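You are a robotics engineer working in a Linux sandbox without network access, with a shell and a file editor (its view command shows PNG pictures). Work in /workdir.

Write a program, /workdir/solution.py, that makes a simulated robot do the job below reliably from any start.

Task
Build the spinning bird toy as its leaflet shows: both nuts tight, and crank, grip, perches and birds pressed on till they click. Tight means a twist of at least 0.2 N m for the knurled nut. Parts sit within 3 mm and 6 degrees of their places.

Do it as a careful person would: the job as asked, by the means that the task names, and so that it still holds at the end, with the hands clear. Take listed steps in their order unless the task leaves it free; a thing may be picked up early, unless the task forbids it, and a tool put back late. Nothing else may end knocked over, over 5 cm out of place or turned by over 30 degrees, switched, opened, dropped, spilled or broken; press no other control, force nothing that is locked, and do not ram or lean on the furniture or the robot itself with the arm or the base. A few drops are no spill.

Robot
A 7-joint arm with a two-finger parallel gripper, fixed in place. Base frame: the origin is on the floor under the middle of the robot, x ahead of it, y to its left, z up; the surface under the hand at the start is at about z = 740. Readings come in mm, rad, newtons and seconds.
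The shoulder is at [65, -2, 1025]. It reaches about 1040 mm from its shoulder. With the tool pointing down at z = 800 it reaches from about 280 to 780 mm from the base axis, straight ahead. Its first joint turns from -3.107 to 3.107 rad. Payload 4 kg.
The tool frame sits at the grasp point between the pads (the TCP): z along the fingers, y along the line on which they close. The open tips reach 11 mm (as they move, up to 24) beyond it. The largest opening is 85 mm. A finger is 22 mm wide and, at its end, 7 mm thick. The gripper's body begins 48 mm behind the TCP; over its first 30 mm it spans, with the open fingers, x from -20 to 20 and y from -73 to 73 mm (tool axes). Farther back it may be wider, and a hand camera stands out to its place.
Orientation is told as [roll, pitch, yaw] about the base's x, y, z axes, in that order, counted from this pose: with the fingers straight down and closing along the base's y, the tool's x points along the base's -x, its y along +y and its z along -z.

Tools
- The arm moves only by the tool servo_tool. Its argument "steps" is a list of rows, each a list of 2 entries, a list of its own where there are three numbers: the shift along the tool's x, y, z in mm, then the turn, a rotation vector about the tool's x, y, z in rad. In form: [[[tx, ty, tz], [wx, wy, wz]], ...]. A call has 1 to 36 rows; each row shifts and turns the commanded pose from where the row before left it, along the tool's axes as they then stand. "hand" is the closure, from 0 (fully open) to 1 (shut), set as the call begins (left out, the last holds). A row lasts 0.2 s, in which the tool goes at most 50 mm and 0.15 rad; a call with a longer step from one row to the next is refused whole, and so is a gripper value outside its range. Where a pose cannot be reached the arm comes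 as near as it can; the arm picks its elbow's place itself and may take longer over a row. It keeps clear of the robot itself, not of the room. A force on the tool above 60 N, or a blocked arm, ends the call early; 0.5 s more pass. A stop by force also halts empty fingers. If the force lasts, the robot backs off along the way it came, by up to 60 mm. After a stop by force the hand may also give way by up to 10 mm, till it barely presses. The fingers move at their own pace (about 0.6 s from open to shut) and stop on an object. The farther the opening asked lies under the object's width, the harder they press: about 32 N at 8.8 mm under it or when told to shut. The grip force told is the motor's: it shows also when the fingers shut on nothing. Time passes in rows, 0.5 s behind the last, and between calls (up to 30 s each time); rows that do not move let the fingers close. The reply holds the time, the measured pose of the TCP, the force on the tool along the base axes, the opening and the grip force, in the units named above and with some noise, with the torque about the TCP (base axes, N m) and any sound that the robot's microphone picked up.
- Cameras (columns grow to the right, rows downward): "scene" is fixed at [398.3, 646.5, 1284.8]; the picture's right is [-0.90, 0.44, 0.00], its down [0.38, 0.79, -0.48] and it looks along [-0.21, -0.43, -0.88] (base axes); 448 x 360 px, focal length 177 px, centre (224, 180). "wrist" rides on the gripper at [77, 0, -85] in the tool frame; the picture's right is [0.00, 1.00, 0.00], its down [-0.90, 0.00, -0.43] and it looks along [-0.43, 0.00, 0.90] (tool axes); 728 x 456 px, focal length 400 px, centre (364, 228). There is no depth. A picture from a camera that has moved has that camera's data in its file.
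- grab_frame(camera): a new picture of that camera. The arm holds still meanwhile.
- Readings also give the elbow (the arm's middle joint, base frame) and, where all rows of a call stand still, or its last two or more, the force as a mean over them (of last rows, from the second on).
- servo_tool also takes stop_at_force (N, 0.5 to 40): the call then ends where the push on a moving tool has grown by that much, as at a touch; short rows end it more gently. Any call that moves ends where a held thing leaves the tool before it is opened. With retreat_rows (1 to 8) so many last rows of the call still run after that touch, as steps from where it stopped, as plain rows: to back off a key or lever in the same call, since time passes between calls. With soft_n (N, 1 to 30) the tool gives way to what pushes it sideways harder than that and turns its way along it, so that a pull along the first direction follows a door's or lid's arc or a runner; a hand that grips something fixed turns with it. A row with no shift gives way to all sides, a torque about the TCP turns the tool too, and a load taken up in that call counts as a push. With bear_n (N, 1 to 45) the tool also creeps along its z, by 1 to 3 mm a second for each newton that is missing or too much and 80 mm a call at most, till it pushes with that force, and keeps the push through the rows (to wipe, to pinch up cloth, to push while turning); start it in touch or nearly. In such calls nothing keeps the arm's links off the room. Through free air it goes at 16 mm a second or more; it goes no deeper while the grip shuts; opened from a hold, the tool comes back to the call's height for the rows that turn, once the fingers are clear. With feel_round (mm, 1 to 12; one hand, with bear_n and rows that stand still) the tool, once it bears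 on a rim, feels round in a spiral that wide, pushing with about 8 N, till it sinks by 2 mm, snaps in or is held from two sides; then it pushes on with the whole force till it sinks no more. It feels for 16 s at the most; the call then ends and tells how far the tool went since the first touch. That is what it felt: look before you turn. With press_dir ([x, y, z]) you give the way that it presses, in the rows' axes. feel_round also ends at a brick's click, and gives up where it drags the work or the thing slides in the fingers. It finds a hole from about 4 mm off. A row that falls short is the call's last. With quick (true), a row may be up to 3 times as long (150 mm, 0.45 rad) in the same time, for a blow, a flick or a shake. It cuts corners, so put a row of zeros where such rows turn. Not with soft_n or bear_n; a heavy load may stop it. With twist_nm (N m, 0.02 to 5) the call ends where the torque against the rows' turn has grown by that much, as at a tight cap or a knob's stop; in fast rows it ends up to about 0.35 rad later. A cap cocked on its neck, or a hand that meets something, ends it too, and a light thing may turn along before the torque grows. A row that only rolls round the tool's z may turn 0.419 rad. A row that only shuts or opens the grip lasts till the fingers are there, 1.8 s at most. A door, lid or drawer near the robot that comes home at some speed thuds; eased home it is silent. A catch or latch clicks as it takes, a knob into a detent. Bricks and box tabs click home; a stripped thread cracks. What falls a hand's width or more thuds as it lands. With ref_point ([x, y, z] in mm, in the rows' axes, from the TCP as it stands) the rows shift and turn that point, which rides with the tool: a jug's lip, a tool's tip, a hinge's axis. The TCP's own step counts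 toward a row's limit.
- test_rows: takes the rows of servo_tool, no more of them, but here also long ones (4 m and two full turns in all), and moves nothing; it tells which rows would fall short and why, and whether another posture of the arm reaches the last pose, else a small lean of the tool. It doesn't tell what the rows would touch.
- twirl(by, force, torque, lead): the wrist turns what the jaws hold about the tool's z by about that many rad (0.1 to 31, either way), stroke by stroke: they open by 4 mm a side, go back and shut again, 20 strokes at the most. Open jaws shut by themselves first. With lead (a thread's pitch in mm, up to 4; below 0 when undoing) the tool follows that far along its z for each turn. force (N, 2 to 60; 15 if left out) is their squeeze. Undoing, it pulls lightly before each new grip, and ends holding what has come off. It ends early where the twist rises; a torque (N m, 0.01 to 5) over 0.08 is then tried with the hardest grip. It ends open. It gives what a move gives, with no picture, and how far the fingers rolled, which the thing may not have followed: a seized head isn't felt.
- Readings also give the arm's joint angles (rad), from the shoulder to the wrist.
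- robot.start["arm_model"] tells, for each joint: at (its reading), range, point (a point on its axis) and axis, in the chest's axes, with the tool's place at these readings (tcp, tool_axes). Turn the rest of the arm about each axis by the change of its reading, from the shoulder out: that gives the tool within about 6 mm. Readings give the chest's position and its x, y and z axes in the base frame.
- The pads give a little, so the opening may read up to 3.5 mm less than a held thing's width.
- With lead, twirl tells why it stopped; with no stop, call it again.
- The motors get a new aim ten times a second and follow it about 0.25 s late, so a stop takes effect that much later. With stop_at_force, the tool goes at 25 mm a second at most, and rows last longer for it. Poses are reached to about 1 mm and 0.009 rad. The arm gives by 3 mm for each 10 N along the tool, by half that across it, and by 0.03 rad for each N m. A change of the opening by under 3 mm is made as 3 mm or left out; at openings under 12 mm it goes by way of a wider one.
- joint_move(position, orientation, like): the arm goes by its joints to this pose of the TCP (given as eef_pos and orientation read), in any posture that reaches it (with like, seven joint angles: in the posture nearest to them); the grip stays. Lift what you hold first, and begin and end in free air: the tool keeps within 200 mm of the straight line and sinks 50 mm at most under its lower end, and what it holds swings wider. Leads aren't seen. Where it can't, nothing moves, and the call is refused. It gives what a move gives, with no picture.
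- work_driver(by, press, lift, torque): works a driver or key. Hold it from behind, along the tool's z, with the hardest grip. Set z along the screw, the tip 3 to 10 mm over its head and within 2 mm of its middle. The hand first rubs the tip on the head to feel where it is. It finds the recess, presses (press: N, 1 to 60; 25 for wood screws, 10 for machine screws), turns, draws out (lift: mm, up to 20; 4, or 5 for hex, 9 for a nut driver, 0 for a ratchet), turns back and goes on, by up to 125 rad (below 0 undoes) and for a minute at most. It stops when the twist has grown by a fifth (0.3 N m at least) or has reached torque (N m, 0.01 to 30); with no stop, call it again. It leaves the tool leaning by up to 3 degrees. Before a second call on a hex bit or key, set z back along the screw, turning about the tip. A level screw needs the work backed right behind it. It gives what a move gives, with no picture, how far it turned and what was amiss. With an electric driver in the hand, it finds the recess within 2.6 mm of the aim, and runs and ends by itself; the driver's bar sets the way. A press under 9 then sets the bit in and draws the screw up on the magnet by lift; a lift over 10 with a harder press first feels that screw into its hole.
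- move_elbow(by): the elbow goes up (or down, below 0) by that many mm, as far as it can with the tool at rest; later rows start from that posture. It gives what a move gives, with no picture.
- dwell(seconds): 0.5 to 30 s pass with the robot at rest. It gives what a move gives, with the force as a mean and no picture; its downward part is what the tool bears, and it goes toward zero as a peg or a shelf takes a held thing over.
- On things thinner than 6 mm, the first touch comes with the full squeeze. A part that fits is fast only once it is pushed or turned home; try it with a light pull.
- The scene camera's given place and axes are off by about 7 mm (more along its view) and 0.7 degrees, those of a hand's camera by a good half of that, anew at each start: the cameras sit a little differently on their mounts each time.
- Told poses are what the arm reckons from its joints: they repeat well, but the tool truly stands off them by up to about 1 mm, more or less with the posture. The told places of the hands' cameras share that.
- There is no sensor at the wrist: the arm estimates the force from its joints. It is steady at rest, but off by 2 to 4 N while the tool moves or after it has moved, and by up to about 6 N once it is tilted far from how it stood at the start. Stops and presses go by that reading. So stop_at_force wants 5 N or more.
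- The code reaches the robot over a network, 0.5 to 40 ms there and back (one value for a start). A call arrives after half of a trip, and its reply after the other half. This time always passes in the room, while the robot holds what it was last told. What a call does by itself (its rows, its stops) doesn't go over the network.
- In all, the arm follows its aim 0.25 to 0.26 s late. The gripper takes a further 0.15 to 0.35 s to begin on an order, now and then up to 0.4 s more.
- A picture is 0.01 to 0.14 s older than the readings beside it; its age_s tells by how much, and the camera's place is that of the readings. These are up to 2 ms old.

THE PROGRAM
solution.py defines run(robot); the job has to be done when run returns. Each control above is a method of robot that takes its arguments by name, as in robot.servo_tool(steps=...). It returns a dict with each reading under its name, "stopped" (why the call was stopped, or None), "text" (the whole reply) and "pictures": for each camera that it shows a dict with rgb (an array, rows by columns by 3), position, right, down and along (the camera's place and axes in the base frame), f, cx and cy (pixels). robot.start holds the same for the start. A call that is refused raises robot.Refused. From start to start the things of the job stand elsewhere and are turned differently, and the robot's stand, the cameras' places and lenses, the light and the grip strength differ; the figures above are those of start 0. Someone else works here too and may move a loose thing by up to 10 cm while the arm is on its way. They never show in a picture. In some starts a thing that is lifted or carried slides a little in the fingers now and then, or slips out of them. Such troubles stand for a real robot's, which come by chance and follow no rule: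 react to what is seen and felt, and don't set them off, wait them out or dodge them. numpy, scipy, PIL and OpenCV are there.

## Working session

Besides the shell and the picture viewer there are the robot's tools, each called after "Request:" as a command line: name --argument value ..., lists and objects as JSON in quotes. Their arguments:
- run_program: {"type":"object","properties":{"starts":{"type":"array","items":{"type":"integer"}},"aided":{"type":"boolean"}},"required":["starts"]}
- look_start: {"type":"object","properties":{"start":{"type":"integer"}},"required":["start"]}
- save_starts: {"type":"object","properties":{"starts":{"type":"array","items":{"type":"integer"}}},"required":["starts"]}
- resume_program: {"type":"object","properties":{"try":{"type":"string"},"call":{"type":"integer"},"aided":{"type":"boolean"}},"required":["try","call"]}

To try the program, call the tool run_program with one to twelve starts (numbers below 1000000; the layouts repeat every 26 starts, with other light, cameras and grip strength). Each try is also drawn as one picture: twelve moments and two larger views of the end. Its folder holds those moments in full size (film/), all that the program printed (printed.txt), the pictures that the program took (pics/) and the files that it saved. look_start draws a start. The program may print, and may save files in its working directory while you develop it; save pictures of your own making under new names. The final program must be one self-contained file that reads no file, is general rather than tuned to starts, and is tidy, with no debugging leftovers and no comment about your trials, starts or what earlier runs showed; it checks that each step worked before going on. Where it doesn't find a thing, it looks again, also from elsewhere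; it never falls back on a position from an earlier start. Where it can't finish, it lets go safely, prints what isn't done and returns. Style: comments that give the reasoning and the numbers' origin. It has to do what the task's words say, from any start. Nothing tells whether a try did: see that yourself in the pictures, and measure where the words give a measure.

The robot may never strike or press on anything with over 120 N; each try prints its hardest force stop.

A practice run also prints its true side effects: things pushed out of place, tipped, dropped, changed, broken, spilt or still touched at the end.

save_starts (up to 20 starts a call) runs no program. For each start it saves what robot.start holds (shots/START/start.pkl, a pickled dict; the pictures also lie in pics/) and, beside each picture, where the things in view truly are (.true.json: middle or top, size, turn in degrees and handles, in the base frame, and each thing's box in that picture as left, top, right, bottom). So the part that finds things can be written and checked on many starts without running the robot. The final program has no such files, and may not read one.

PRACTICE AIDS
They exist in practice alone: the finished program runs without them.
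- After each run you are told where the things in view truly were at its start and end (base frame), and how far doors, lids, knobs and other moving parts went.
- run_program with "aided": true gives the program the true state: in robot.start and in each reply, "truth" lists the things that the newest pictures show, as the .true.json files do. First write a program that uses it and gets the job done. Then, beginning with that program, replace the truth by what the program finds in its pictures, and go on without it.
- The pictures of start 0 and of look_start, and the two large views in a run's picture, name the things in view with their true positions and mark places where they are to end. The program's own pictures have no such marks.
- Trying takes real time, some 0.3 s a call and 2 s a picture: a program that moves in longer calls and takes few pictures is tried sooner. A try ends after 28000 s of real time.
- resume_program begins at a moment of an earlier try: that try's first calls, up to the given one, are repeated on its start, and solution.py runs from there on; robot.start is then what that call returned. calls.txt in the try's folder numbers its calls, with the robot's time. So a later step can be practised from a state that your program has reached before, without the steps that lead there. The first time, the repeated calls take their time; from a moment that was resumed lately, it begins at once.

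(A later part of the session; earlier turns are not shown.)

```bash
cd /workdir; cat src/p9_build.py src/p9z_run.py
```

```text
# ----------------------------------------------------------------------------------------------
# The job
# ----------------------------------------------------------------------------------------------

ATTEMPTS = 7         # for each part
NUT_PITCH = 1.25     # the studs are M8
NUT_TORQUE = 0.3     # N m: the task asks for 0.2, and the wrist's estimate is not exact
GRIPPED_PUSH = 22.0  # N: beyond this a part slides between the pads
FULL_PUSH = 50.0     # N: push fits need up to 45, and the robot stops by itself at 60
PRESSED_ON = ("crank", "grip", "perch", "bird")


class Builder(Observer):
    opening = OPEN   # the opening that has room where the hand last went in
    last_fit = 1.0   # how well the held part fitted its last picture

    def up(self):
        return self.base.pose[:3, 2]

    def seats(self, part):
        """The poses in which the part may be mounted."""
        seat = pose(carry(part.parent.pose, part.seat), self.base.pose[:3, :3])
        if part.kind == "gear" and part.name != "green gear":
            # Where the gear before it shows a tooth, this one must show a gap.
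            before = self.kit[list(self.kit)[list(self.kit).index(part.name) - 1]]
            phase = heading((inv(self.base.pose) @ before.pose)[:3, 0]) * before.symmetry
            seat = seat @ turned(Z * (np.pi + (np.pi - phase) / part.symmetry))
        return seat @ spins(part.freedom)

    # -- taking and putting down

    def take(self, part, picks):
        """Takes the part by the first of the picks that there is a way to."""
        arm = self.arm
        for option in picks:
            part.tried.append(option.tool)
            if self.travel(option.tool @ pose(-Z * APPROACH), option.opening):
                break
        else:
            raise Trouble(f"there is no way to the {part.name}")
        self.opening, hold, view = option.opening, option.hold, self.snap()
        # Someone may have moved it meanwhile. If it is merely hard to see, later tries ask less.
        place, quality = fit(part.shape, option.place, [view], (6, 3, 2), self.others(part),
                             (option.place, option.place, [0.4] * 3 + [0.01] * 3))
        self.log("pregrasp", part, quality, place, [view])  #DEV
        if quality < 0.48 - 0.06 * len(part.tried):
            raise Trouble(f"the {part.name} is no longer where it was")
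        goal = place @ hold.tool
        arm.go([goal @ pose(-Z * 12)])
        if arm.feel_to(goal, 8) > 3:
            raise Trouble(f"something is in the way at the {part.name}")
        arm.follow([], width=0, rest=1, touch=True)
        self.log("closed", part, arm.width, apart(arm.tool, goal), arm.force)  #DEV
        if not -5 < arm.width - hold.width < 2.5:
            raise Trouble(f"the fingers missed the {part.name}")
        self.part, self.hold, self.held, self.last_fit = part, hold, inv(hold.tool), 1.0
        self.check_hold()
        arm.go([moved(arm.aim, Z * LIFT)], step=10, rest=1)
        self.check_hold()

    def has_dropped(self):
        return self.arm.width < 0.55 * self.hold.width

    def check_hold(self):
        """Sees how the part sits in the fingers. Returns the view and how well the part fits it."""
        part, view, others = self.part, self.snap(), self.others()
        if self.has_dropped():
            raise Trouble(f"the {part.name} has slipped out")
        expected = view.tool @ self.held
        pads = view.tool @ pose(Z * (tip_reach(self.arm.width) - 6))

        def best_of(starts, reaches, spread):
            return max((fit(part.shape, start, [view], reach, others, (start, pads, spread), keen=True)
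                        for start in starts for reach in reaches), key=lambda found: found[1])

        place, quality = best_of([expected], [(3, 2), (8, 5, 3, 2)], [0.6, 0.6, 0.6, 0.015, 0.04, 0.015])
        # If it fits clearly worse than before, it may have slid along the pads or swung between
        # them, or else have been squared up by them. Such a pose must then fit clearly better.
        down = -Z + pads[:3, 1] * pads[2, 1]
        slides = [(Y * turn, drop) for turn in rad([0, -7, 7, -15, 15, -25, 25]) for drop in (-5, 0, 4, 9)]
        turns = [(axis * turn, 0) for axis in (X, Y, Z) for turn in rad([-8, 8, -18, 18])]
        for moves, bar, loose in ((slides, 0.78 * self.last_fit, 0.02), (turns, GOOD_FIT, 0.1)):
            if quality < bar:
                starts = [moved(pads @ turned(turn) @ inv(pads) @ expected, down * drop) for turn, drop in moves]
                other = best_of(starts, [(11, 6, 3, 2)], [2, 1.2, 2, loose, 0.1, loose])
                self.log("slid", part, quality, other[1])  #DEV
                if other[1] > max(quality + 0.14, GOOD_FIT):
                    place, quality = other
        self.log("hold", part, quality, place, [view])  #DEV
        if quality > 0.35:
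            self.held, view.hand[part.shape] = inv(view.tool) @ place, place
            self.last_fit = max(quality, 0.65)
        return view, quality

    def present_hold(self):
        hold = copy.copy(self.hold)
        hold.tool = inv(self.held)
        return hold

    def back_off(self):
        self.arm.follow([], width=self.opening, rest=1, touch=True)
        self.arm.go([self.arm.aim @ pose(-Z * APPROACH)], step=15)

    def let_go(self, place):
        """Opens the fingers on a part that has been set down in that pose, and backs off."""
        self.put(self.part, place)
        self.part.tried, self.part = [], None
        self.back_off()

    def put_down(self, planned=()):
        """Puts the held part down in one of the planned ways, or else in any way."""
        arm = self.arm
        for option in itertools.chain(planned, parking_options(self.room, self.part, self.present_hold())):
            if self.travel(moved(option.place @ inv(self.held), Z * 20)):
                break
        else:
            raise Trouble(f"there is no way to put the {self.part.name} down")
        self.check_hold()
        goal = option.place @ inv(self.held)
        arm.go([moved(goal, Z * 7)])
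        arm.feel_to(moved(goal, -Z * 0.5), 6)
        self.opening = option.opening
        self.let_go(arm.tool @ self.held)

    def move_part(self, part, ends):
        """Lays the part down in a free place, if it can be so that one of the holds can be had there."""
        room, usual = self.room, (part.holds, part.same_poses())
        plan = staging_plan(room, part, *usual, ends)
        if plan is None:
            makeshift = makeshift_holds(room, part), part.pose[None]
            plan = staging_plan(room, part, *makeshift, ends)
            self.log("awkward", part, len(makeshift[0]), plan is not None)  #DEV
        if plan:
            self.take(part, [plan[0]])
            self.put_down([plan[1]])
            return True
        for holds, places in (usual, makeshift):
            picks = direct_picks(room, part, places, dict.fromkeys(holds, 0))
            if picks:
                self.take(part, picks)
                self.put_down()
                return True
        return False

    def set_aside(self, part):
        self.log("aside", part)  #DEV
        self.locate(part)
        return self.move_part(part, {hold: 0 for hold in part.holds if hold.final})

    def make_room(self, point, without):
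        """Sets aside the loose part that is most in the way there: tall ones count as nearer."""
        def nearness(part):
            cloud = self.room.clouds[part.name]
            return np.min(length((cloud - point)[:, :2]) - 0.8 * (cloud[:, 2] - TABLE_Z))
        parts = sorted((part for part in self.loose_parts(without) if part.pose is not None), key=nearness)
        if not any(self.set_aside(part) for part in parts[:3] if nearness(part) < 70):
            raise Trouble(f"there is no room to work with the {without.name}")

    def fetch(self, part):
        """Gets the part into a hold in which it can be mounted, laying it down anew if need be."""
        for _ in range(6):
            self.untwist()
            self.locate(part)
            seats, ends = self.seats(part), {}
            for hold in part.holds:
                for option in mounting_options(self.room, part, hold, seats)[:1] if hold.final else ():
                    ends[hold] = option.cost - hold.cost
            picks = direct_picks(self.room, part, part.same_poses(), ends)
            self.log("plan", part, len(ends), [(o.cost, o.opening, o.tool[:3, 2]) for o in picks])  #DEV
            if picks:
                return self.take(part, picks)
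            if not ends:
                self.make_room(seats[0][:3, 3], part)
            elif not self.move_part(part, ends):
                self.make_room(part.middle(), part)
        raise Trouble(f"the {part.name} will not lie so that it can be mounted")

    def place_base(self):
        """The nuts need the hand upright over both studs; a base too far out for that is fetched nearer."""
        base = self.base
        if stud_strain(base.pose) < 0.72:
            return
        self.locate(base)
        places = base_places(self.room, base)
        if not len(places):
            self.make_room(self.room.board[:3, 3], base)
            raise Trouble("there was no room for the base")
        self.take(base, direct_picks(self.room, base, base.same_poses(), dict.fromkeys(base.holds, 0)))
        points = self.room.obstacles([base.name])
        self.put_down(option for place in places for option in best_options(
            self.room, options(self.room, [self.present_hold()], place[None]), points, RELEASE_MARGINS, 20))
        self.locate(base)

    # -- mounting

    def line_up(self, part):
        """Brings the held part just above its pin and checks both. Returns the seat to aim for."""
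        doubted = False
        for _ in range(5):
            found = mounting_options(self.room, part, self.present_hold(), self.seats(part))
            # Once near, it keeps to the seat that it is over.
            found.sort(key=lambda option: not self.is_near(option.tool))
            option = next((option for option in found
                           if self.travel(moved(option.tool, self.up() * (part.entry + HOVER)))), None)
            if option is None:
                raise Trouble(f"there is no way to the {part.name}'s place")
            view, quality = self.check_hold()
            if quality < 0.35:
                raise Trouble(f"the {part.name} cannot be made out in the fingers")
            shift = self.pin_shift(part, view)
            if shift is None and not doubted:
                doubted = True
                self.locate(self.base)
                continue
            distance, angle = apart(option.tool @ self.held, option.place)
            if distance < 2.5 and angle < rad(4):
                self.opening = option.opening
                return option.place if shift is None else moved(option.place, shift)
        raise Trouble(f"the {part.name} does not keep still in the fingers")

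    def pin_shift(self, part, view):
        """How far the part's pin stands from where it was thought to be; None if that is not seen."""
        for carrier in dict.fromkeys([part.parent, self.base]):
            tilt = 0.008 if carrier.kind == "perch" else 0.002    # a gear has some play on its pin
            spin = 0.002 if carrier is self.base else 0.02
            place, quality = fit(carrier.shape, carrier.pose, [view], (6, 3, 2), self.others(carrier),
                                 (carrier.pose, carrier.pose, [0.3, 0.3, 0.1, tilt, tilt, spin]))
            self.log("parent", carrier, quality, place, [view])  #DEV
            if quality > 0.45:
                pin = carry(part.parent.pose, part.seat)
                return carry(place @ inv(carrier.pose), pin) - pin
        return None

    def is_near(self, tool):
        distance, angle = apart(tool, self.arm.tool)
        return distance < 60 and angle < 0.35

    def height(self, seat):
        """How far the held part is above its seat, going by the arm."""
        return (inv(seat) @ self.arm.tool @ self.held)[2, 3]

    def slide_on(self, part):
        """Lowers the held part onto its pin as far as it goes lightly. Returns its seat."""
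        arm = self.arm
        for attempt in range(3):
            seat, up = self.line_up(part), self.up()
            tool = seat @ inv(self.held)
            # Gears and bridge go right down; the others are on once their hole has taken the pin.
            on = 2.5 if part.kind in ("gear", "bridge") else part.entry - 3
            arm.go([moved(tool, up * (part.entry + 2))], rest=1)
            arm.feel_to(moved(tool, -up * 1.2), 7)
            self.state("down", tool)  #DEV
            if self.height(seat) > max(on, 10 * (part.kind == "gear")):    # it bears on the pin's top
                arm.follow([], rest=3, bear_n=8, feel_round=4, press_dir=(-up @ arm.aim[:3, :3]).tolist())
                self.state("feel", tool)  #DEV
            if part.kind == "gear" and on < self.height(seat) < 10:
                self.mesh(part, seat, on)
            off = (inv(seat) @ arm.tool @ self.held)[:3, 3]
            # Lower than the pin's top, but far to the side, it has slipped down beside the pin.
            if off[2] < on and length(off[:2]) < 5:
                return seat
            lifted = moved(arm.tool, up * (part.entry + HOVER - self.height(seat)))
            arm.go([lifted], step=5, rest=1)
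        raise Trouble(f"the {part.name} will not go onto its pin")

    def mesh(self, gear, seat, on):
        """Turns a gear that rests on its neighbour's teeth a little either way, till it drops in."""
        arm, up = self.arm, self.up()
        start, height = arm.tool @ self.held, self.height(seat)
        for share in (0.2, -0.2, 0.4, -0.4):
            tool = start @ turned(Z * TURN / gear.symmetry * share) @ inv(self.held)
            arm.follow([moved(tool, up * 2)], step=3, turn_step=0.06, touch=True)
            arm.feel_to(moved(tool, -up * (height + 1.2)), 7)
            self.state("mesh", tool)  #DEV
            if self.height(seat) < on:
                return

    def press(self, most, travel):
        """Pushes down along the pins till a click, that force or that travel; then eases off.

        The arm gives about 1 mm for each newton, partly sideways, which is steered against.
        """
        arm, up = self.arm, self.up()
        clicks, start, force = arm.clicks, arm.tool, arm.force @ up
        for _ in range(24):
            gone = arm.tool[:3, 3] - start[:3, 3]
            if arm.clicks > clicks or arm.force @ up - min(force, 0) > most or -gone @ up > travel:
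                break
            if not arm.follow([moved(arm.aim, -up * 2.5 - 0.6 * (gone - up * (gone @ up)))], step=1.5, touch=True):
                break
            self.state("press", start)  #DEV
        arm.follow([pose(start[:3, 3] + up * ((arm.tool[:3, 3] - start[:3, 3]) @ up), start[:3, :3])],
                   step=8, touch=True)

    def reach_in(self, part, holds, margins):
        """Brings the empty hand in line with one of these holds on a mounted part. Returns its pose."""
        places = part.same_poses()
        for option in best_options(self.room, options(self.room, holds, places),
                                   self.room.obstacles([part.name]), margins, 0, 5):
            if self.travel(option.tool @ pose(-Z * APPROACH), option.opening):
                self.opening = option.opening
                self.arm.go([option.tool @ pose(-Z * 12)], rest=1)
                return option.tool
        raise Trouble(f"there is no way to the {part.name}")

    def press_home(self, part):
        """Presses on the part's top with the shut fingertips, which can push harder than a grip."""
        arm, clicks = self.arm, self.arm.clicks
        tool = self.reach_in(part, part.presses, [0.1])
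        arm.feel_to(moved(tool, -self.up() * 3), 7)
        self.state("top", tool)  #DEV
        if arm.clicks == clicks:
            self.press(FULL_PUSH, 10)
        part.fast = arm.clicks > clicks
        arm.go([arm.aim @ pose(-Z * APPROACH)], step=15)

    def clear_sweep(self, nut):
        """Sets aside what the hand would hit as it spins the nut."""
        tools = self.seats(nut) @ nut.holds[0].tool
        for part in self.loose_parts(nut):
            if part.pose is not None and min(self.room.clearance(tool, 42, self.room.clouds[part.name])[0]
                                             for tool in tools) < 6:
                if not self.set_aside(part):
                    raise Trouble(f"the {part.name} is in the way of the nuts")

    def tighten(self, nut):
        """Spins the nut, which the fingers are round, down its stud till the torque is reached."""
        arm, up = self.arm, self.up()
        lowest = carry(nut.pose, nut.holds[0].tool[:3, 3]) + up
        height = (arm.tool[:3, 3] - lowest) @ up
        for _ in range(6):    # it takes 6 or 7 turns, and a call makes about 2.5
            stopped = arm.call("twirl", by=31, lead=NUT_PITCH, torque=NUT_TORQUE, force=15)["stopped"]
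            self.state("twirl", nut.pose @ nut.holds[0].tool)  #DEV
            if stopped and "torque asked" in stopped:
                nut.fast = True
                break
            height = max(height - 2.5 * NUT_PITCH, 0)    # the hand does not always follow the nut down
            arm.follow([pose(lowest + up * height, arm.aim[:3, :3])], step=5, rest=1)
        self.back_off()

    def undo(self, nut):
        """Takes off a nut that has jammed above its seat."""
        self.arm.feel_to(self.reach_in(nut, nut.holds[:1], RELEASE_MARGINS), 8)
        for _ in range(4):
            if self.arm.call("twirl", by=-31, lead=-NUT_PITCH, force=15)["stopped"]:
                break
        self.back_off()

    def mount(self, part):
        """Does whatever is still to do for this part, and checks that it sits right."""
        arm = self.arm
        if not part.on_pin:
            if self.part is not part:
                if part.kind == "nut":
                    self.clear_sweep(part)
                self.fetch(part)
            clicks = arm.clicks
            seat = self.slide_on(part)
            if part.kind == "nut":
                if self.height(seat) < 3:    # the right way up, it meets the thread 7 mm above its seat
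                    raise Trouble(f"the {part.name} has found no thread")
                self.put(part, seat)
                self.part, part.on_pin = None, True
                self.tighten(part)
            else:
                if part.kind in PRESSED_ON and arm.clicks == clicks:
                    self.press(GRIPPED_PUSH, self.height(seat) + 2.5)
                part.on_pin = True
                try:
                    self.let_go(seat)
                finally:
                    part.fast = arm.clicks > clicks
        elif part.kind == "nut" and not part.fast:
            arm.feel_to(self.reach_in(part, part.holds[:1], RELEASE_MARGINS), 8)
            self.tighten(part)
        for last in (False, True):
            height = self.inspect(part, part.pose)
            if part.fast and part.kind in PRESSED_ON:    # the click is the surest sign
                return
            if height is None or height > part.entry - 2.5:
                part.on_pin = part.fast = False
                raise Trouble(f"the {part.name} is not on its pin")
            if part.kind not in PRESSED_ON or last:
                break
            self.press_home(part)
        if part.kind == "nut" and not part.fast:
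            raise Trouble(f"the {part.name} is not tight yet")
        if height > (0.7 if part.kind in PRESSED_ON else 2.0):
            if part.kind == "nut":
                self.undo(part)
            self.put(part, moved(part.pose, self.up() * height))
            part.on_pin = part.fast = False
            raise Trouble(f"the {part.name} sits {height:.1f} mm too high")

    # -- when things go wrong

    def recover(self, keep):
        """Gets the hand clear. With keep, a part that is still held stays in it for another try."""
        arm = self.arm
        if self.part and self.has_dropped():
            self.put(self.part, arm.tool @ self.held)
            self.part.tried, self.part = [], None
        if self.part is None:
            arm.follow([], width=self.opening, rest=1, touch=True)
            arm.follow([arm.aim @ pose(-Z * APPROACH)], step=15)
            return
        arm.follow([moved(arm.aim, Z * LIFT)], step=10)
        if not keep:
            self.check_hold()
            self.put_down()

    def look_again(self):
        """Finds the toy and all loose parts anew."""
        self.locate(self.base)
        views = self.scan()
        for part in self.loose_parts():
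            self.forget(part)
        self.find_parts(self.loose_parts(), views, self.board_chart(4.0))

    def persist(self, step, *arguments):
        """Runs a step again and again, with more thorough recovery each time, till it has worked."""
        for attempt in range(ATTEMPTS):
            try:
                if attempt:
                    self.recover(keep=attempt == 1 and self.part in arguments and self.hold.final)
                if attempt in (3, 5) and self.leaflet is not None:
                    self.look_again()
                return step(*arguments)
            except (Trouble, self.robot.Refused) as trouble:
                self.log("TROUBLE", str(trouble), self.arm.reply["stopped"])  #DEV
                last = trouble
        raise Trouble(str(last))

    def build(self):
        self.persist(self.survey)
        self.persist(self.place_base)
        for part in list(self.kit.values())[1:]:
            self.checkpoint(part.name)  #DEV
            self.persist(self.mount, part)

    def lower_here(self):
        """The last resort for a part that cannot be put down in a planned way."""
        arm = self.arm
        arm.feel_to(moved(arm.aim, Z * (TABLE_Z - arm.aim[2, 3])), 6)
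        self.opening = min(arm.width + 10, OPEN)
        self.let_go(arm.tool @ self.held)

    def withdraw(self):
        """Puts down whatever is held, and lifts the hand well clear of everything."""
        for step in (lambda: self.part and self.recover(keep=False),
                     lambda: self.part and self.lower_here(),
                     lambda: self.travel(within_span(moved(self.arm.aim, Z * max(
                         TABLE_Z + 300 - self.arm.aim[2, 3], 0))))):
            try:
                step()
            except (Trouble, self.robot.Refused) as trouble:
                print(f"While getting clear: {trouble}.")


def run(robot):
    builder = Builder(robot)
    try:
        builder.build()
    except Exception as trouble:    # whatever it was, the hand must still let go and get clear
        undone = [name for name, part in builder.kit.items() if part is not builder.base
                  and not (part.fast or part.on_pin and part.kind in ("gear", "bridge"))]
        print(f"Stopped: {trouble}. Not done: {', '.join(undone)}.")
    builder.withdraw()
```

```bash
cd /workdir; cat src/p6_plan.py
```

```text
# ----------------------------------------------------------------------------------------------
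# How each part can be held, and the choice of a hold that suits both ends of a move
# ----------------------------------------------------------------------------------------------

APPROACH = 35.0      # the last stretch to a part is straight along the fingers
LIFT = 26.0          # a part is first lifted straight up, enough to come off any pin
HOVER = 7.0          # a held part waits this far above its pin while the camera checks both


class Hold:
    """The tool's pose in a part's frame. Only a final hold is steady enough to mount the part."""

    def __init__(self, tips, pitch, width, cost, final=True, frame=np.eye(4)):
        # The fingers close along the frame's y and point down its z, turned by the pitch about y.
        axes = rot(Y * pitch) @ DOWN
        self.tool = frame @ pose(tips - axes[:, 2] * tip_reach(width), axes)
        self.width, self.cost, self.final = width, cost, final


def from_above(lowest, width, pitches=(0, -15, 15, -30, 30), frames=(np.eye(4),), cost=0.0):
    """Holds along the part's axis, the pads' lower corners at that height."""
    return [Hold(Z * (lowest + 11 * abs(np.sin(pitch))), pitch, width, cost + 2 * abs(pitch), True, frame)
            for pitch in rad(pitches) for frame in frames]


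def from_aside(height, bite, width, frames=(np.eye(4),), cost=0.4, final=True):
    """Holds across the part's axis at that height, a pad's corner passing the axis by the bite.

    A lying part is stood up by one of these: at a pitch of 45 degrees the hand leans as much
    one way at the table as it leans the other way at the toy.
    """
    holds = []
    for pitch in rad([side * angle for side in (-1, 1) for angle in range(45, 136, 15)]):
        side, sin, cos = np.sign(pitch), abs(np.sin(pitch)), np.cos(pitch) + 1e-9
        across = np.array([side * abs(cos), 0, -sin * np.sign(cos)])      # along the pad's end
        chord = bite * cos / sin + min(bite / abs(cos), 22) * across[2]
        tips = np.array([-side * bite, 0, height - chord / 2]) + 11 * across
        # With a negative pitch the camera is below at the toy, where it sees socket and peg.
        holds += [Hold(tips, pitch, width, cost + (pitch > 0) * final, final and abs(pitch) < 1.1, frame)
                  for frame in frames]
    return holds


ROUND = 24           # a round part is tried in this many turns about its axis


class Part:
    """A part of the kit: where it is, where it goes, and how it may be held and laid down.

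    rests: the directions in its frame that point up when it lies on a floor;
    entry: how far above its seat it first meets its pin;
    symmetry: turns about z after which it looks the same; freedom: turns it may be mounted in.
    """

    def __init__(self, name, shape, holds, rests, parent=None, seat=(0, 0, 0), entry=PEG,
                 symmetry=1, freedom=ROUND):
        self.name, self.shape, self.rests = name, shape, unit(rests)
        self.parent, self.seat, self.entry = parent, np.array(seat, float), entry
        self.symmetry, self.freedom = symmetry, freedom
        self.kind = name.split()[-1]
        points, owners = shape.skin()
        self.solid = points[shape.colours[owners] != "orange"]      # the beak gives the pads no hold
        self.holds = [hold for hold in holds if self.is_clear_of(hold)]
        self.pose, self.on_pin, self.fast = None, False, False
        self.tried = []              # tool poses from which taking it has been tried
        self.duds = []               # places where something else was taken for it

    def is_clear_of(self, hold):
        """Whether the hand touches the part with the pads' faces alone."""
        return box_distances(carry(inv(hold.tool), self.solid), *hand_boxes(hold.width + 2.5)).min() > 0

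    def middle(self):
        return carry(self.pose, self.shape.middle)

    def same_poses(self):
        """The poses that look like the present one; a round part's first has its y level."""
        place = self.pose
        if self.symmetry == ROUND and abs(place[2, 2]) < 0.99:
            place = place @ turned(Z * heading(place[2, :2]))
        return place @ spins(self.symmetry)

    def resting_poses(self, spot, ups=None):
        """Its stable poses round that spot of a floor, in every heading. A perch is not stood up."""
        poses = []
        for up in ups or [up for up in self.rests if self.kind != "perch" or up[2] == 0]:
            axes = rot(swing(up, Z))
            origin = -(axes @ self.shape.middle) * [1, 1, 0] - Z * (self.shape.corners @ up).min()
            poses.append(pose(spot) @ spins(ROUND) @ pose(origin, axes))
        return np.concatenate(poses)


def make_kit():
    """All parts by name, in the leaflet's order."""
    crosswise, lengthwise = turned(Z * np.pi / 2), turned(X * np.pi / 2)

    def both_ways(frame):
        return frame @ spins(2)

    def by_ends(size, bite, x=0.0):
        """Holds by top and bottom, for a lying part whose sides are out of reach."""
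        frame = pose([x, 0, size / 2]) @ lengthwise
        return from_aside(0, bite, size, [frame], 0.8, False)

    def by_ends_on_flank(size, bite, x):
        return [hold for frame in both_ways(crosswise) for hold in
                from_aside(0, bite, size, [pose([x, 0, size / 2]) @ frame @ lengthwise], 0.8, False)]

    # The base is lifted by its two middle pins, between which its weight lies.
    middle = pose(X * (PINS["red"] + PINS["yellow"]) / 2)
    span = PINS["yellow"] - PINS["red"] + 6
    base = Part("base", BASE, from_above(3, span, frames=both_ways(middle @ crosswise)), [Z])
    kit = [base]
    for colour, x in PINS.items():
        kit.append(Part(f"{colour} gear", gear_shape(colour), from_above(11, 18.7), [Z], base,
                        (x, 0, WASHER), PIN_TOP - WASHER, TEETH[colour], TEETH[colour]))
    gears = dict(zip(PINS, kit[1:]))
    # In its cradle the bridge can be held deeper than when it lies flat.
    holds = [hold for lowest, cost in ((-2, 0), (1.5, 1)) for hold in
             from_above(lowest, 34, (0, -12, 12, -24, 24), both_ways(middle), cost)]
    kit.append(Part("bridge", BRIDGE, holds, [Z], base, (0, 0, POST_TOP), STUD_TOP - POST_TOP, freedom=1))
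    # The wrist turns a nut about the tool's z, so only holds in line with it are final.
    holds = from_above(3, 25.6, [0]) + from_above(6, 25.6, [0], cost=0.5)
    for pitch in rad(np.r_[-135:0:15, 15:136:15]):
        holds += [Hold(Z * 8.8 + rot(Y * pitch) @ [aside, 0, -depth], pitch, 25.6,
                       1.5 + abs(aside) / 20 - depth / 5, False) for depth in (5, 1.5) for aside in (0, -7, 7)]
    for name, x in zip(("first nut", "second nut"), STUDS):
        kit.append(Part(name, NUT, holds, [Z, X, -X], base, (x, 0, POST_TOP + BRIDGE_THICK),
                        STUD_TOP - POST_TOP - BRIDGE_THICK, ROUND))
    # Crank and birds lie on a flank, so they are held by their two ends.
    ends = both_ways(pose(X * 12.9) @ crosswise)
    holds = from_aside(17, 5.8, 44, ends) + from_aside(17, 4, 44, ends, 2) + from_above(8, 44, frames=ends)
    holds += by_ends_on_flank(21, 6.5, 0) + from_above(6, 18.2, frames=spins(2))
    crank = Part("crank", CRANK, holds, [(-0.05, 1, 0), (-0.05, -1, 0)], gears["green"], Z * HUB_TOP)
    holds = from_aside(17, 6.5, 16) + from_aside(15, 4, 16, cost=2) + from_above(8, 16)
    holds += by_ends(24, 6.5) + from_aside(5, 6.5, 16, cost=1, final=False)
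    kit += [crank, Part("grip", GRIP, holds, [X, -X, Z], crank, (CRANK_THROW, 0, CRANK_TOP), symmetry=ROUND)]
    for colour, top in PERCHES.items():
        height = max(top - 14, top * 0.65)
        holds = from_aside(height, 6, 15) + from_aside(height, 4, 15, cost=2) + from_above(top - 20, 15)
        holds += by_ends(top + PEG, 6) if top + PEG < OPEN - 8 else []
        kit.append(Part(f"{colour} perch", perch_shape(colour), holds, [X, -X, Z], gears[colour],
                        Z * HUB_TOP, symmetry=ROUND))
    ends = both_ways(pose(X * -4) @ crosswise)
    holds = from_aside(26.5, 7.5, 46, ends) + from_aside(26.5, 5, 46, ends, 2) + by_ends_on_flank(26, 6.5, -4)
    for (colour, top), perch in zip(PERCHES.items(), kit[-3:]):
        kit.append(Part(f"{colour} bird", bird_shape(colour), holds, [(0, 1, 0.05), (0, -1, 0.05)],
                        perch, Z * top))
    # The shut fingertips press on a part's top, over its socket; on a bird, clear of the head.
    for part in kit:
        top = {"crank": Z * CRANK_TOP, "bird": [-2.5, 0, 25.5]}.get(part.kind, Z * part.shape.corners[:, 2].max())
        part.presses = [Hold(np.zeros(3), pitch, 0, 3 * abs(pitch), frame=frame)
                        for pitch in rad([0, -12, 12]) for frame in both_ways(pose(top) @ crosswise)]
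    return {part.name: part for part in kit}


class Option:
    """One hold at one pose of the part, with the opening that has room there."""

    def __init__(self, hold, place, cost):
        self.hold, self.place, self.cost = hold, place, cost
        self.tool = place @ hold.tool
        self.opening = None


def options(room, holds, places, least_headroom=0.8):
    """The pairs of hold and pose that the arm reaches with the hand above the floor, best first."""
    found = []
    for hold in holds:
        tools = places @ hold.tool
        backed = tools @ pose(-Z * APPROACH)
        strains = np.maximum(strain(tools), strain(backed))
        fits = (strains < 0.92) & (tools[:, 2, 2] < 0.05)
        for width in (hold.width, hold.width + 8):
            fits &= room.headroom(tools, width) > least_headroom
        costs = hold.cost + 1.5 * strains ** 2 + 0.08 * last_joint(tools) ** 2
        found += [Option(hold, places[k], costs[k]) for k in np.flatnonzero(fits)]
    return sorted(found, key=lambda option: option.cost)


def has_room(room, option, points, margins, lift=0.0):
    """Checks the way in and out. The widest free opening is noted, and a tight spot costs more."""
    if option.opening is None:
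        option.opening = 0.0
        points = points[length(points - option.tool[:3, 3]) < 480]
        way = [option.tool @ pose(-Z * back) for back in (0, APPROACH / 2, APPROACH)]
        raised = [moved(option.tool, Z * up) for up in (0, lift / 2, lift)]
        gap = min(room.clearance(tool, option.hold.width, points)[0] for tool in raised)
        for margin in margins if gap > 1.5 else ():
            opening = min(option.hold.width + margin, OPEN)
            closing = np.linspace(option.hold.width, opening, 4)[1:3]
            gaps, aboves = zip(*[room.clearance(tool, opening, points) for tool in way],
                               *[room.clearance(option.tool, width, points) for width in closing])
            if min(gaps) > 1.5 and min(aboves) > 0.5:
                option.opening = opening
                option.cost += 3 / min(gap, *gaps) + 0.05 * (margins[0] - margin)
                break
    return option.opening > 0


def best_options(room, candidates, points, margins, lift, count=3):
    """The few best candidates that have room."""
    found = []
    for option in candidates:
        if len(found) >= count and option.cost > sorted(o.cost for o in found)[count - 1]:
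            break
        if has_room(room, option, points, margins, lift):
            found.append(option)
    return sorted(found, key=lambda option: option.cost)[:count]


PICK_MARGINS, RELEASE_MARGINS = (18, 12, 8), (12, 8)


def mounting_options(room, part, hold, seats):
    return best_options(room, options(room, [hold], seats), room.obstacles([part.name]),
                        RELEASE_MARGINS, part.entry + HOVER)


def direct_picks(room, part, places, ends):
    """Picks from one of the places, with a hold for which ends gives a cost at the far end."""
    candidates = options(room, list(ends), places)
    for option in candidates:
        option.cost += ends[option.hold]
        for tool in part.tried:
            distance, angle = apart(tool, option.tool)
            option.cost += 2.0 * (distance < 12 and angle < 0.4)
    candidates.sort(key=lambda option: option.cost)
    return best_options(room, candidates, room.obstacles([part.name]), PICK_MARGINS, LIFT)


def makeshift_holds(room, part):
    """Holds worked out for a part that lies too awkwardly for the usual ones.

    Each pad must meet the part with its face, and the two contacts must lie about opposite.
    """
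    centre, holds = carry(part.pose, part.shape.centroid), []
    points = carry(part.pose, part.solid) - centre
    tools = np.array([pose(centre, rot(Z * spin) @ rot(X * roll) @ rot(Y * pitch) @ DOWN)
                      for spin in rad(np.arange(0, 360, 10)) for roll in rad([0, -12, 12, -24, 24])
                      for pitch in rad(np.arange(-60, 61, 12))])
    tools = tools[strain(tools) < 0.92]
    for axes in tools[::len(tools) // 600 + 1, :3, :3]:
        local, found = points @ axes, []
        for x, z in itertools.product(range(-16, 17, 4), range(-4, 15, 3)):
            inset = np.minimum(11 - np.abs(local[:, 0] - x), z - local[:, 2])     # from the pads' outline
            met = local[inset > -1.5, 1]
            if len(met) == 0 or not 10 < np.ptp(met) < OPEN - 10:
                continue
            sides = [(inset > 1.5) & (np.abs(local[:, 1] - end) < 0.8) for end in (met.min(), met.max())]
            if all(side.any() for side in sides):
                skew = length(local[sides[0]][:, None, ::2] - local[sides[1]][:, ::2]).min() / np.ptp(met)
                cost = 3 + 6 * skew + abs(x) / 20 + 4 / min(inset[side].max() for side in sides)
                tips = centre + axes @ [x, (met.min() + met.max()) / 2, z]
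                found += [(cost, tips, np.ptp(met))] * int(skew < 0.35)
        for cost, tips, width in sorted(found, key=lambda item: item[0]):
            hold = Hold(np.zeros(3), 0, width, cost, False, inv(part.pose) @ pose(tips, axes @ DOWN))
            if room.headroom(part.pose @ hold.tool, width) > 1 and part.is_clear_of(hold):
                holds.append(hold)
                break
    return holds


def free_spots(room, part, count=5):
    """Places on the board with room all round, at an easy reach and near the part."""
    grid = np.mgrid[-380:381:20, -120:121:20, 0:1].reshape(3, -1).T
    spots = carry(room.board, grid)
    # The toy counts as 70 mm bigger all round, to leave the hand room to work on it.
    room_round = np.minimum(cKDTree(room.obstacles([part.name, "rim"])[:, :2]).query(spots[:, :2])[0],
                            cKDTree(room.clouds["base"][:, :2]).query(spots[:, :2])[0] - 70)
    costs = (np.abs(length((spots - SHOULDER)[:, :2]) - 500) / 100 - np.minimum(room_round, 110) / 25
             + length(spots - part.middle()) / 400 + 100 * (room_round < part.shape.radius + 12))
    found = []
    for index in np.argsort(costs):
        if costs[index] < 50 and len(found) < count and all(length(spots[index] - s) > 50 for s in found):
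            found.append(spots[index])
    return found


def put_downs(room, part, holds, spot, ends, drop=0, tips=(0 * Z,)):
    """For each hold, the best way to lay the part down at the spot so that one of the ends can follow.

    It may be let go from the height of the drop, or tipped by one of these turns, to fall into place.
    Returns the options, and for each the pose in which the part comes to rest.
    """
    points, places, onward, puts = room.obstacles([part.name]), [], [], {}
    for rest in part.resting_poses(spot):
        found = options(room, list(ends), rest @ spins(min(part.symmetry, 4)))
        for tip in tips if found else ():
            place = pose(spot) @ turned(tip) @ pose(-spot) @ rest
            places.append(moved(place, Z * (spot[2] + drop - carry(place, part.shape.corners)[:, 2].min())))
            onward.append((min(option.cost + ends[option.hold] for option in found), rest))
    onward = {place.tobytes(): entry for place, entry in zip(places, onward)}
    for hold in holds if places else ():
        candidates = options(room, [hold], np.array(places), 0.3)
        for option in candidates:
            option.cost += onward[option.place.tobytes()][0] - hold.cost
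        candidates.sort(key=lambda option: option.cost)
        for put in best_options(room, candidates[:12], points, RELEASE_MARGINS, 20, 1):
            puts[hold] = put, onward[put.place.tobytes()][1]
    return puts


def staging_plan(room, part, holds, places, ends):
    """A pick, and a way to lay the part down from where one of the ends can be had.

    If need be the part is let fall a little, or is laid down twice, as to turn a nut over.
    """
    def costs(puts):
        return {hold: put.cost for hold, (put, _) in puts.items()}

    usable = {option.hold for option in options(room, holds, places)}
    holds = sorted((hold for hold in holds if hold in usable), key=lambda hold: hold.cost)
    tipped = [level(towards) * rad(30) for towards in rad(np.arange(0, 360, 30))]
    spots = free_spots(room, part) if holds else []
    for twice, fall, count in ((False, {}, 5), (False, {"drop": 5}, 2), (False, {"tips": tipped}, 2),
                               (True, {}, 1), (True, {"drop": 5}, 1)):
        for spot in spots[:count]:
            nexts = costs(put_downs(room, part, part.holds, spot, ends)) if twice else ends
            puts = put_downs(room, part, holds, spot, nexts, **fall)
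            for pick in direct_picks(room, part, places, costs(puts)):
                put, rest = puts[pick.hold]
                if direct_picks(room, part, rest @ spins(part.symmetry), nexts):
                    return pick, put
    return None


def parking_options(room, part, hold):
    """Ways to put down a part from this hold: at rest, from a little higher, or as it lay before."""
    points, spots, before = room.obstacles([part.name]), free_spots(room, part), [part.pose[2, :3]]
    for drop, ups in ((0, None), (4, None), (8, None), (1, before), (15, None), (8, before)):
        for spot in spots:
            candidates = options(room, [hold], part.resting_poses(spot + Z * drop, ups), 0.3)
            yield from best_options(room, candidates, points, RELEASE_MARGINS, 20, 1)


def stud_strain(places):
    """The arm's strain with the hand upright over the farther of a base's studs."""
    tools = np.array([pose([x, 0, 90], DOWN) for x in STUDS])
    span = length(wrist_of(places[..., None, :, :] @ tools) - SHOULDER)
    return np.maximum((span - 680) / 48, (400 - span) / 70).max(axis=-1)


def base_places(room, base):
    """Free places for the base, wholly on the board and in easy reach, the best first."""
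    grid = np.mgrid[-300:301:15, -120:121:15, 0:1].reshape(3, -1).T + Z * BASE_HEIGHT
    turns = rad(np.arange(-90, 91, 15))
    places = np.array([pose(spot, rot(Z * (heading(base.pose[:3, 0]) + turn)))
                       for spot in carry(room.board, grid) for turn in turns])
    rim = np.mgrid[-142:143:28.4, -42:43:28, 0:1].reshape(3, -1).T
    rims = rim @ places[:, :3, :3].transpose(0, 2, 1) + places[:, None, :3, 3]
    gaps = cKDTree(room.obstacles([base.name, "rim"])[:, :2]).query(rims[..., :2])[0].min(axis=1)
    costs = (np.maximum(stud_strain(places), -1) + np.abs(np.tile(turns, len(grid))) / 2
             + length(places[:, :3, 3] - base.pose[:3, 3]) / 300 - np.minimum(gaps, 70) / 25)
    fits = room.on_board(rims, 8).all(axis=1) & (gaps > 24) & (stud_strain(places) < 0.5)
    return places[fits][np.argsort(costs[fits])]
```

```bash
cd /workdir; cat src/p8_observe.py
```

```text
# ----------------------------------------------------------------------------------------------
# Looking: the observer moves the hand camera about and keeps track of where everything is
# ----------------------------------------------------------------------------------------------

GOOD_FIT = 0.5       # a right pose lays 0.65 to 0.9 of the outline on edges, a wrong one under 0.4
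SCAN_HEIGHT = 340.0  # from here the hand passes over everything, and a nut is still 30 pixels wide


class Observer:
    def __init__(self, robot):
        self.robot, self.arm, self.room, self.kit = robot, Arm(robot), Room(), make_kit()
        self.base = self.kit["base"]
        self.mount_error, self.leaflet = np.eye(4), None
        self.part = self.hold = self.held = None     # what is in the hand, how, and its pose there

    def log(self, *words):  #DEV
        pass  #DEV
  #DEV
    def put(self, part, place):
        part.pose = place
        self.room.clouds[part.name] = carry(place, part.shape.skin()[0])

    def forget(self, part):
        part.pose = None
        self.room.clouds.pop(part.name, None)

    def put_toy(self, place):
        """Notes a new pose of the base, and so of all that is mounted on it."""
        shift = place @ inv(self.base.pose)
        for part in self.kit.values():
            if part is self.base or part.on_pin:
                self.put(part, shift @ part.pose)

    def loose_parts(self, *without):
        return [part for part in self.kit.values()
                if part is not self.base and not part.on_pin and part not in without]

    def others(self, *without):
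        return [(part.shape, part.pose) for part in self.kit.values()
                if part.pose is not None and part is not self.part and part not in without]

    def covers(self, colour=None):
        """The corners of the leaflet and the known parts' pieces, or only of those with that colour."""
        found = leaflet_tiles(self.leaflet)
        for shape, place in self.others():
            rings = [(own, circle(radius, z, x)) for own, x, z, radius, _ in shape.circles]
            found += [carry(place, corners) for own, corners in shape.pieces + rings if colour in (None, own)]
        return found

    # -- getting about

    def snap(self):
        reply = self.robot.grab_frame(camera="wrist")
        view = View(reply["pictures"]["wrist"], self.arm.width, self.mount_error)
        self.frame = reply  #DEV
        if self.part:
            view.hand[self.part.shape] = view.tool @ self.held
        return view

    def surroundings(self):
        """The points to keep clear of, and those of what is held (in the tool frame)."""
        if self.part is None:
            return self.room.obstacles(), None
        return self.room.obstacles([self.part.name]), carry(self.held, self.part.shape.skin(5.0)[0])

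    def travel(self, goal, width=None, may_untwist=True):
        """Goes to the goal through free air. Returns False if there is no way."""
        arm, (points, load) = self.arm, self.surroundings()
        widths = [arm.width] if width is None else sorted([arm.width, width], reverse=True)
        out_of_reach = False
        for on_the_way in widths:    # where room is short, the fingers are at their narrower opening
            for poses in ways(self.room, arm.aim, goal, on_the_way, points, load, arm.joints[6]):
                if not arm.reaches(poses):
                    self.log("refused", arm.joints, arm.why)  #DEV
                    out_of_reach = True
                    continue
                if on_the_way < arm.width:
                    arm.go([], width=width)
                late = on_the_way < (width or 0)
                arm.go(poses, width=None if late else width, rest=1)
                if late:
                    arm.go([], width=width)
                return True
        return out_of_reach and may_untwist and self.untwist() and self.travel(goal, width, False)

    def untwist(self):
        """Restores the arm's posture if it has drifted, high up. Returns whether it has done so."""
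        arm = self.arm
        if not arm.is_twisted():
            return False
        towards, (points, load) = heading(arm.aim[:3, 3] - SHOULDER), self.surroundings()
        self.log("untwist", arm.joints)  #DEV
        # The wrist keeps its spin for now, as joint 7 may be near its end.
        high = outlook(towards)
        high[:3, :3] = tool_axes(lean_of(high), spin_of(arm.aim))
        for poses in itertools.islice(ways(self.room, arm.aim, high, arm.width, points, load, 0.0), 1):
            arm.follow(poses, rest=1)
        done = arm.tool[2, 3] > TABLE_Z + 280 and arm.untwist(towards)
        self.log("untwisted", done, arm.joints)  #DEV
        return done

    def look(self, target, distance, wish):
        """A view of the target from where wish, given the directions to the camera, is least."""
        tools, backs = viewpoints(target, distance)
        strains = strain(tools)
        costs = (wish(backs, tools) + 3 * strains ** 2 + 1e3 * (strains > 0.9)
                 + length(tools[:, :3, 3] - self.arm.aim[:3, 3]) / 300
                 + 0.3 * np.abs(last_joint(tools) - self.arm.joints[6]))
        points, load = self.surroundings()
        around = points[np.abs(length(points - target) - distance / 2 - 20) < distance / 2 - 20] - target
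        tries = 0
        for index in np.argsort(costs):
            if costs[index] > 500 or tries == 8:
                break
            along = around @ backs[index]
            if (np.any((along > 0) & (length(around) ** 2 - along ** 2 < 12 ** 2))
                    or min(self.room.clearance(tools[index], OPEN, points, load)) < 12):
                continue
            tries += 1
            if self.travel(tools[index], None if self.part else OPEN):
                return self.snap()
        return None

    def look_round(self, target, distance, count=2, slant=0.4, views=()):
        """So many more views of the target, from directions 40 degrees apart where that can be."""
        views = list(views)
        for _ in range(count):
            def wish(backs, _):
                return 3 * np.abs(angle_between(backs, Z) - slant) + sum(
                    8 * np.maximum(0.7 - angle_between(backs, view.eye - target), 0) for view in views)
            view = self.look(target, distance, wish) or self.look(target, distance + 70, wish)
            views += [view] if view else []
        if not views:
            raise Trouble("there is no place to look from")
        return views

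    def scan(self, across=30.0):
        """Views straight down along the board, so close together that three show each spot."""
        board = self.room.board
        targets = carry(board, [[along, across, 0] for along in np.arange(-440, 441, 110)])
        if length(targets[-1] - self.arm.aim[:3, 3]) < length(targets[0] - self.arm.aim[:3, 3]):
            targets = targets[::-1]
        views = [self.look(target, SCAN_HEIGHT, lambda backs, tools: 4 * angle_between(backs, Z)
                           + 2 * np.abs(tools[:, :3, 1] @ board[:3, 0])) for target in targets]
        return [view for view in views if view]

    def overview(self, headings):
        """Views outwards from a ring that lies higher than anything on the table."""
        arm, views = self.arm, []
        for towards in sorted(rad(headings), reverse=bool(heading(arm.aim[:3, 3]) > 0.3)):
            if (views or arm.untwist(towards)) and self.travel(outlook(towards), OPEN):
                views.append(self.snap())
                arm.rebias(views[-1].tool, 1 / len(views))
        return views

    # -- finding things

    def board_chart(self, cell):
        """The board and a strip of the table round it."""
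        return Chart(self.room.board, -BOARD_HALF - [130, 80], BOARD_HALF + [130, 150], cell)

    def survey(self):
        """Finds the board, the leaflet and all parts, and calibrates the camera on the base."""
        room, high = self.room, self.overview([70, 35, 0, -35])
        room.board, score = find_board(high)
        if score < 0.015:    # a board in plain sight gives 0.025 to 0.06
            high += self.overview([105, 52, 17, -17, -70])
            room.board, score = find_board(high)
        if score < 0.01:
            raise Trouble("the work board is not to be seen")
        views = self.scan()
        chart = self.board_chart(4.0)
        room.clouds["leaflet"] = leaflet_cloud(find_leaflet(high + views, room.board), 20)
        room.clouds["unsorted"] = np.vstack([coloured_points(colour, views, chart, np.arange(10, 116, 8))
                                             for colour in PINS])
        close = self.calibrate(find_plank(self.base, views, chart, BASE_HEIGHT))
        for view in high + views:
            view.correct(self.mount_error)
        room.set_board(find_board(views, room.board)[0])
        self.leaflet = find_leaflet(high + views + close, room.board)
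        room.clouds["leaflet"] = leaflet_cloud(self.leaflet, 6)
        self.find_parts(self.loose_parts(), views, self.board_chart(4.0))
        del room.clouds["unsorted"]
        # The board carries wooden pegs and a cradle, up to 13 mm high, that fingertips could meet.
        tops = coloured_points("wood", views, Chart(room.board, 6 - BOARD_HALF, BOARD_HALF - 6, 2.0),
                               (4, 7, 10, 13), self.covers(), 0.5)
        room.clouds["fixtures"] = np.vstack([tops, tops - 4 * Z])
        self.log("survey", views + high)  #DEV

    def calibrate(self, places):
        """Views of the base with the wrist spun all round give the camera's true seat."""
        self.put(self.base, places[0])
        views = [self.look(places[0][:3, 3], distance, lambda backs, tools: 4 * np.abs(
                 angle_between(backs, Z) - slant) + 3 * np.abs(last_joint(tools) - joint))
                 for joint, slant, distance in ((0, 0.1, 260), (-1.4, 0.7, 200), (-2.4, 0.3, 200),
                                                (-2.4, 0.8, 230), (0, 0.8, 200), (1.4, 0.7, 200),
                                                (2.4, 0.3, 170), (2.4, 0.8, 230))]
        views = [view for view in views if view]
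        if len(views) < 4:
            raise Trouble("the base cannot be seen from enough sides")
        mount_error, place, quality = max((calibrate(BASE, place, views) for place in places),
                                          key=lambda found: found[2])
        self.log("calibrate", self.base, quality, place, views)  #DEV
        if quality < 0.6:
            raise Trouble("the views of the base do not agree")
        self.mount_error = mount_error
        for view in views:
            view.correct(mount_error)
        self.put(self.base, place)
        return views

    def find_parts(self, parts, views, chart, sure=False):
        """Looks for the parts on the chart.

        What is known already is blanked out of the views, so the dull parts come last. A part
        that is still missing may lie on another, or in an odd attitude that fits badly from afar.
        """
        parts = sorted(parts, key=lambda part: {"bridge": -1, "grip": 1, "nut": 2}.get(part.kind, 0))
        for least, on_others in ((0.58, False), (GOOD_FIT, True), (0.3, False))[:3 - sure]:
            for part in parts:
                if part.pose is None:
                    place, quality = self.find_part(part, views, chart, on_others)
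                    if quality > least:
                        self.put(part, self.settled(part, place))

    def find_part(self, part, views, chart, on_others):
        colour, planks = part.shape.colour, []
        hidden = self.covers(colour if on_others and part.kind != "nut" else None)
        if part.kind in ("base", "bridge"):
            planks = [find_plank(part, views, chart, top, hidden)
                      for top in ((BASE_HEIGHT,) if part is self.base else (15, 45))]
            middles = [carry(places[0], part.shape.middle) for places in planks]
        elif part.kind == "nut":
            if on_others:
                hidden = leaflet_tiles(self.leaflet) + [carry(place, NUT.corners) for shape, place in
                                                        self.others() if shape is NUT]
            middles = round_points(views, chart, hidden, 30 if on_others else 4)[:12 if on_others else 6]
        else:
            heights = np.arange(-7, PERCHES.get(colour, 0) + 50, chart.cell)
            middles = heaps(coloured_points(colour, views, chart, heights, hidden), part.shape.radius + 4)[:5]
        best = None, 0.0
        for index, middle in enumerate(middles):
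            near = views_of(middle, views)
            if len(near) > 1 and best[1] < 0.66 and all(length(middle - dud) > 15 for dud in part.duds):
                starts = [planks[index]] if planks else guesses(self.room, part, middle, near)
                place, quality = best_fit(self.room, part, starts, near, self.others(part))
                self.log("candidate", part, quality, place, near)  #DEV
                best = max(best, (place, quality), key=lambda found: found[1])
        return best

    def settled(self, part, place):
        """The pose, set right by the knowledge that a loose part rests on what is under it."""
        if part is self.base:
            return place
        resting, angle = nearest_rest(part, place)
        # Outlines give the tilt to 2 degrees; that of the short, dark grip only to 4.
        place = resting if angle < rad(6 if part.kind == "grip" else 3.5) else place
        depth = sunk(self.room, part, place)
        return moved(place, Z * depth) if -1.5 < depth < 3 else place

    def measure(self, part):
        """Looks at a loose part closely. Returns whether it is about where it was thought to be."""
        big = part.kind in ("base", "bridge")
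        views, best = [], (part.pose, 0.0)
        for count, slant in ((2 + big, 0.4), (2, 0.75)):
            views = self.look_round(part.middle(), max(150, 110 + 1.1 * part.shape.radius), count, slant, views)
            starts = [[part.pose, best[0]] + [part.pose @ turned(Z * np.pi)] * (part.kind == "bridge")]
            starts = itertools.chain(starts, () if big else guesses(self.room, part, part.middle(), views))
            best = place, quality = best_fit(self.room, part, starts, views, self.others(part))
            self.log("measure", part, quality, place, views)  #DEV
            if not 0.3 < quality < 0.6:    # else more views may settle it
                break
        if quality > GOOD_FIT and part is self.base:
            self.put_toy(place)
        elif quality > GOOD_FIT:
            self.put(part, self.settled(part, place))
        return quality > GOOD_FIT

    def search(self, part):
        """Looks for a part that has gone: first round its last place, then all over the table."""
        old, last = part.pose, None if part.pose is None else part.middle()
        self.forget(part)
        try:
            if last is not None:
                last[2] = self.room.board[2, 3]
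                span = 170 + part.shape.radius
                self.find_parts([part], self.look_round(last, SCAN_HEIGHT, 3, 0.35),
                                Chart(pose(last), (-span, -span), (span, span), 4.0), sure=True)
            if part.pose is None:
                self.find_parts([part], self.scan(-70) + self.scan(130), self.board_chart(4.0))
        finally:
            if part is self.base:    # what is mounted has gone with it
                found, part.pose = old if part.pose is None else part.pose, old
                # The gears hide the rings that tell its ends apart; a push does not turn it round.
                self.put_toy(found @ turned(Z * np.pi * (found[:3, 0] @ old[:3, 0] < 0)))
        if part.pose is None:
            part.duds = []
            raise Trouble(f"the {part.name} is nowhere to be seen")

    def locate(self, part):
        """Measures where the part is, after a search if it is not where it was."""
        if part.pose is not None and self.measure(part):
            return
        for _ in range(3):
            self.search(part)
            if self.measure(part):
                return
            part.duds.append(part.middle())
        raise Trouble(f"the {part.name} cannot be made out")

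    def inspect(self, part, seat):
        """Looks at a part that has been put on. Returns its height above its seat, or None."""
        views = self.look_round(carry(seat, part.shape.middle), max(150, 110 + 0.9 * part.shape.radius),
                                slant=0.8)
        others, prior = self.others(part), (seat, seat, [0.5, 0.5, 5, 0.005, 0.005, 1])
        places = [moved(seat, Z * up) for up in (0, 4, 8)]
        place, quality = max((fit(part.shape, place, views, (6, 4, 2), others, prior) for place in places),
                             key=lambda found: found[1])
        if quality < GOOD_FIT and part.symmetry < ROUND and part.freedom > 1:    # it may have been spun
            places = [seat @ turned(Z * angle / part.symmetry) for angle in rad(np.arange(0, 360, 20))]
            place, quality = max((fit(part.shape, place, views, (8, 4, 2), others, (place, *prior[1:]))
                                  for place in places), key=lambda found: found[1])
        self.log("inspect", part, quality, place, views)  #DEV
        if quality < 0.35:
            return None
        own = inv(seat) @ place
        self.put(part, seat @ turned(Z * heading(own[:3, 0])))
        return own[2, 3]
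```

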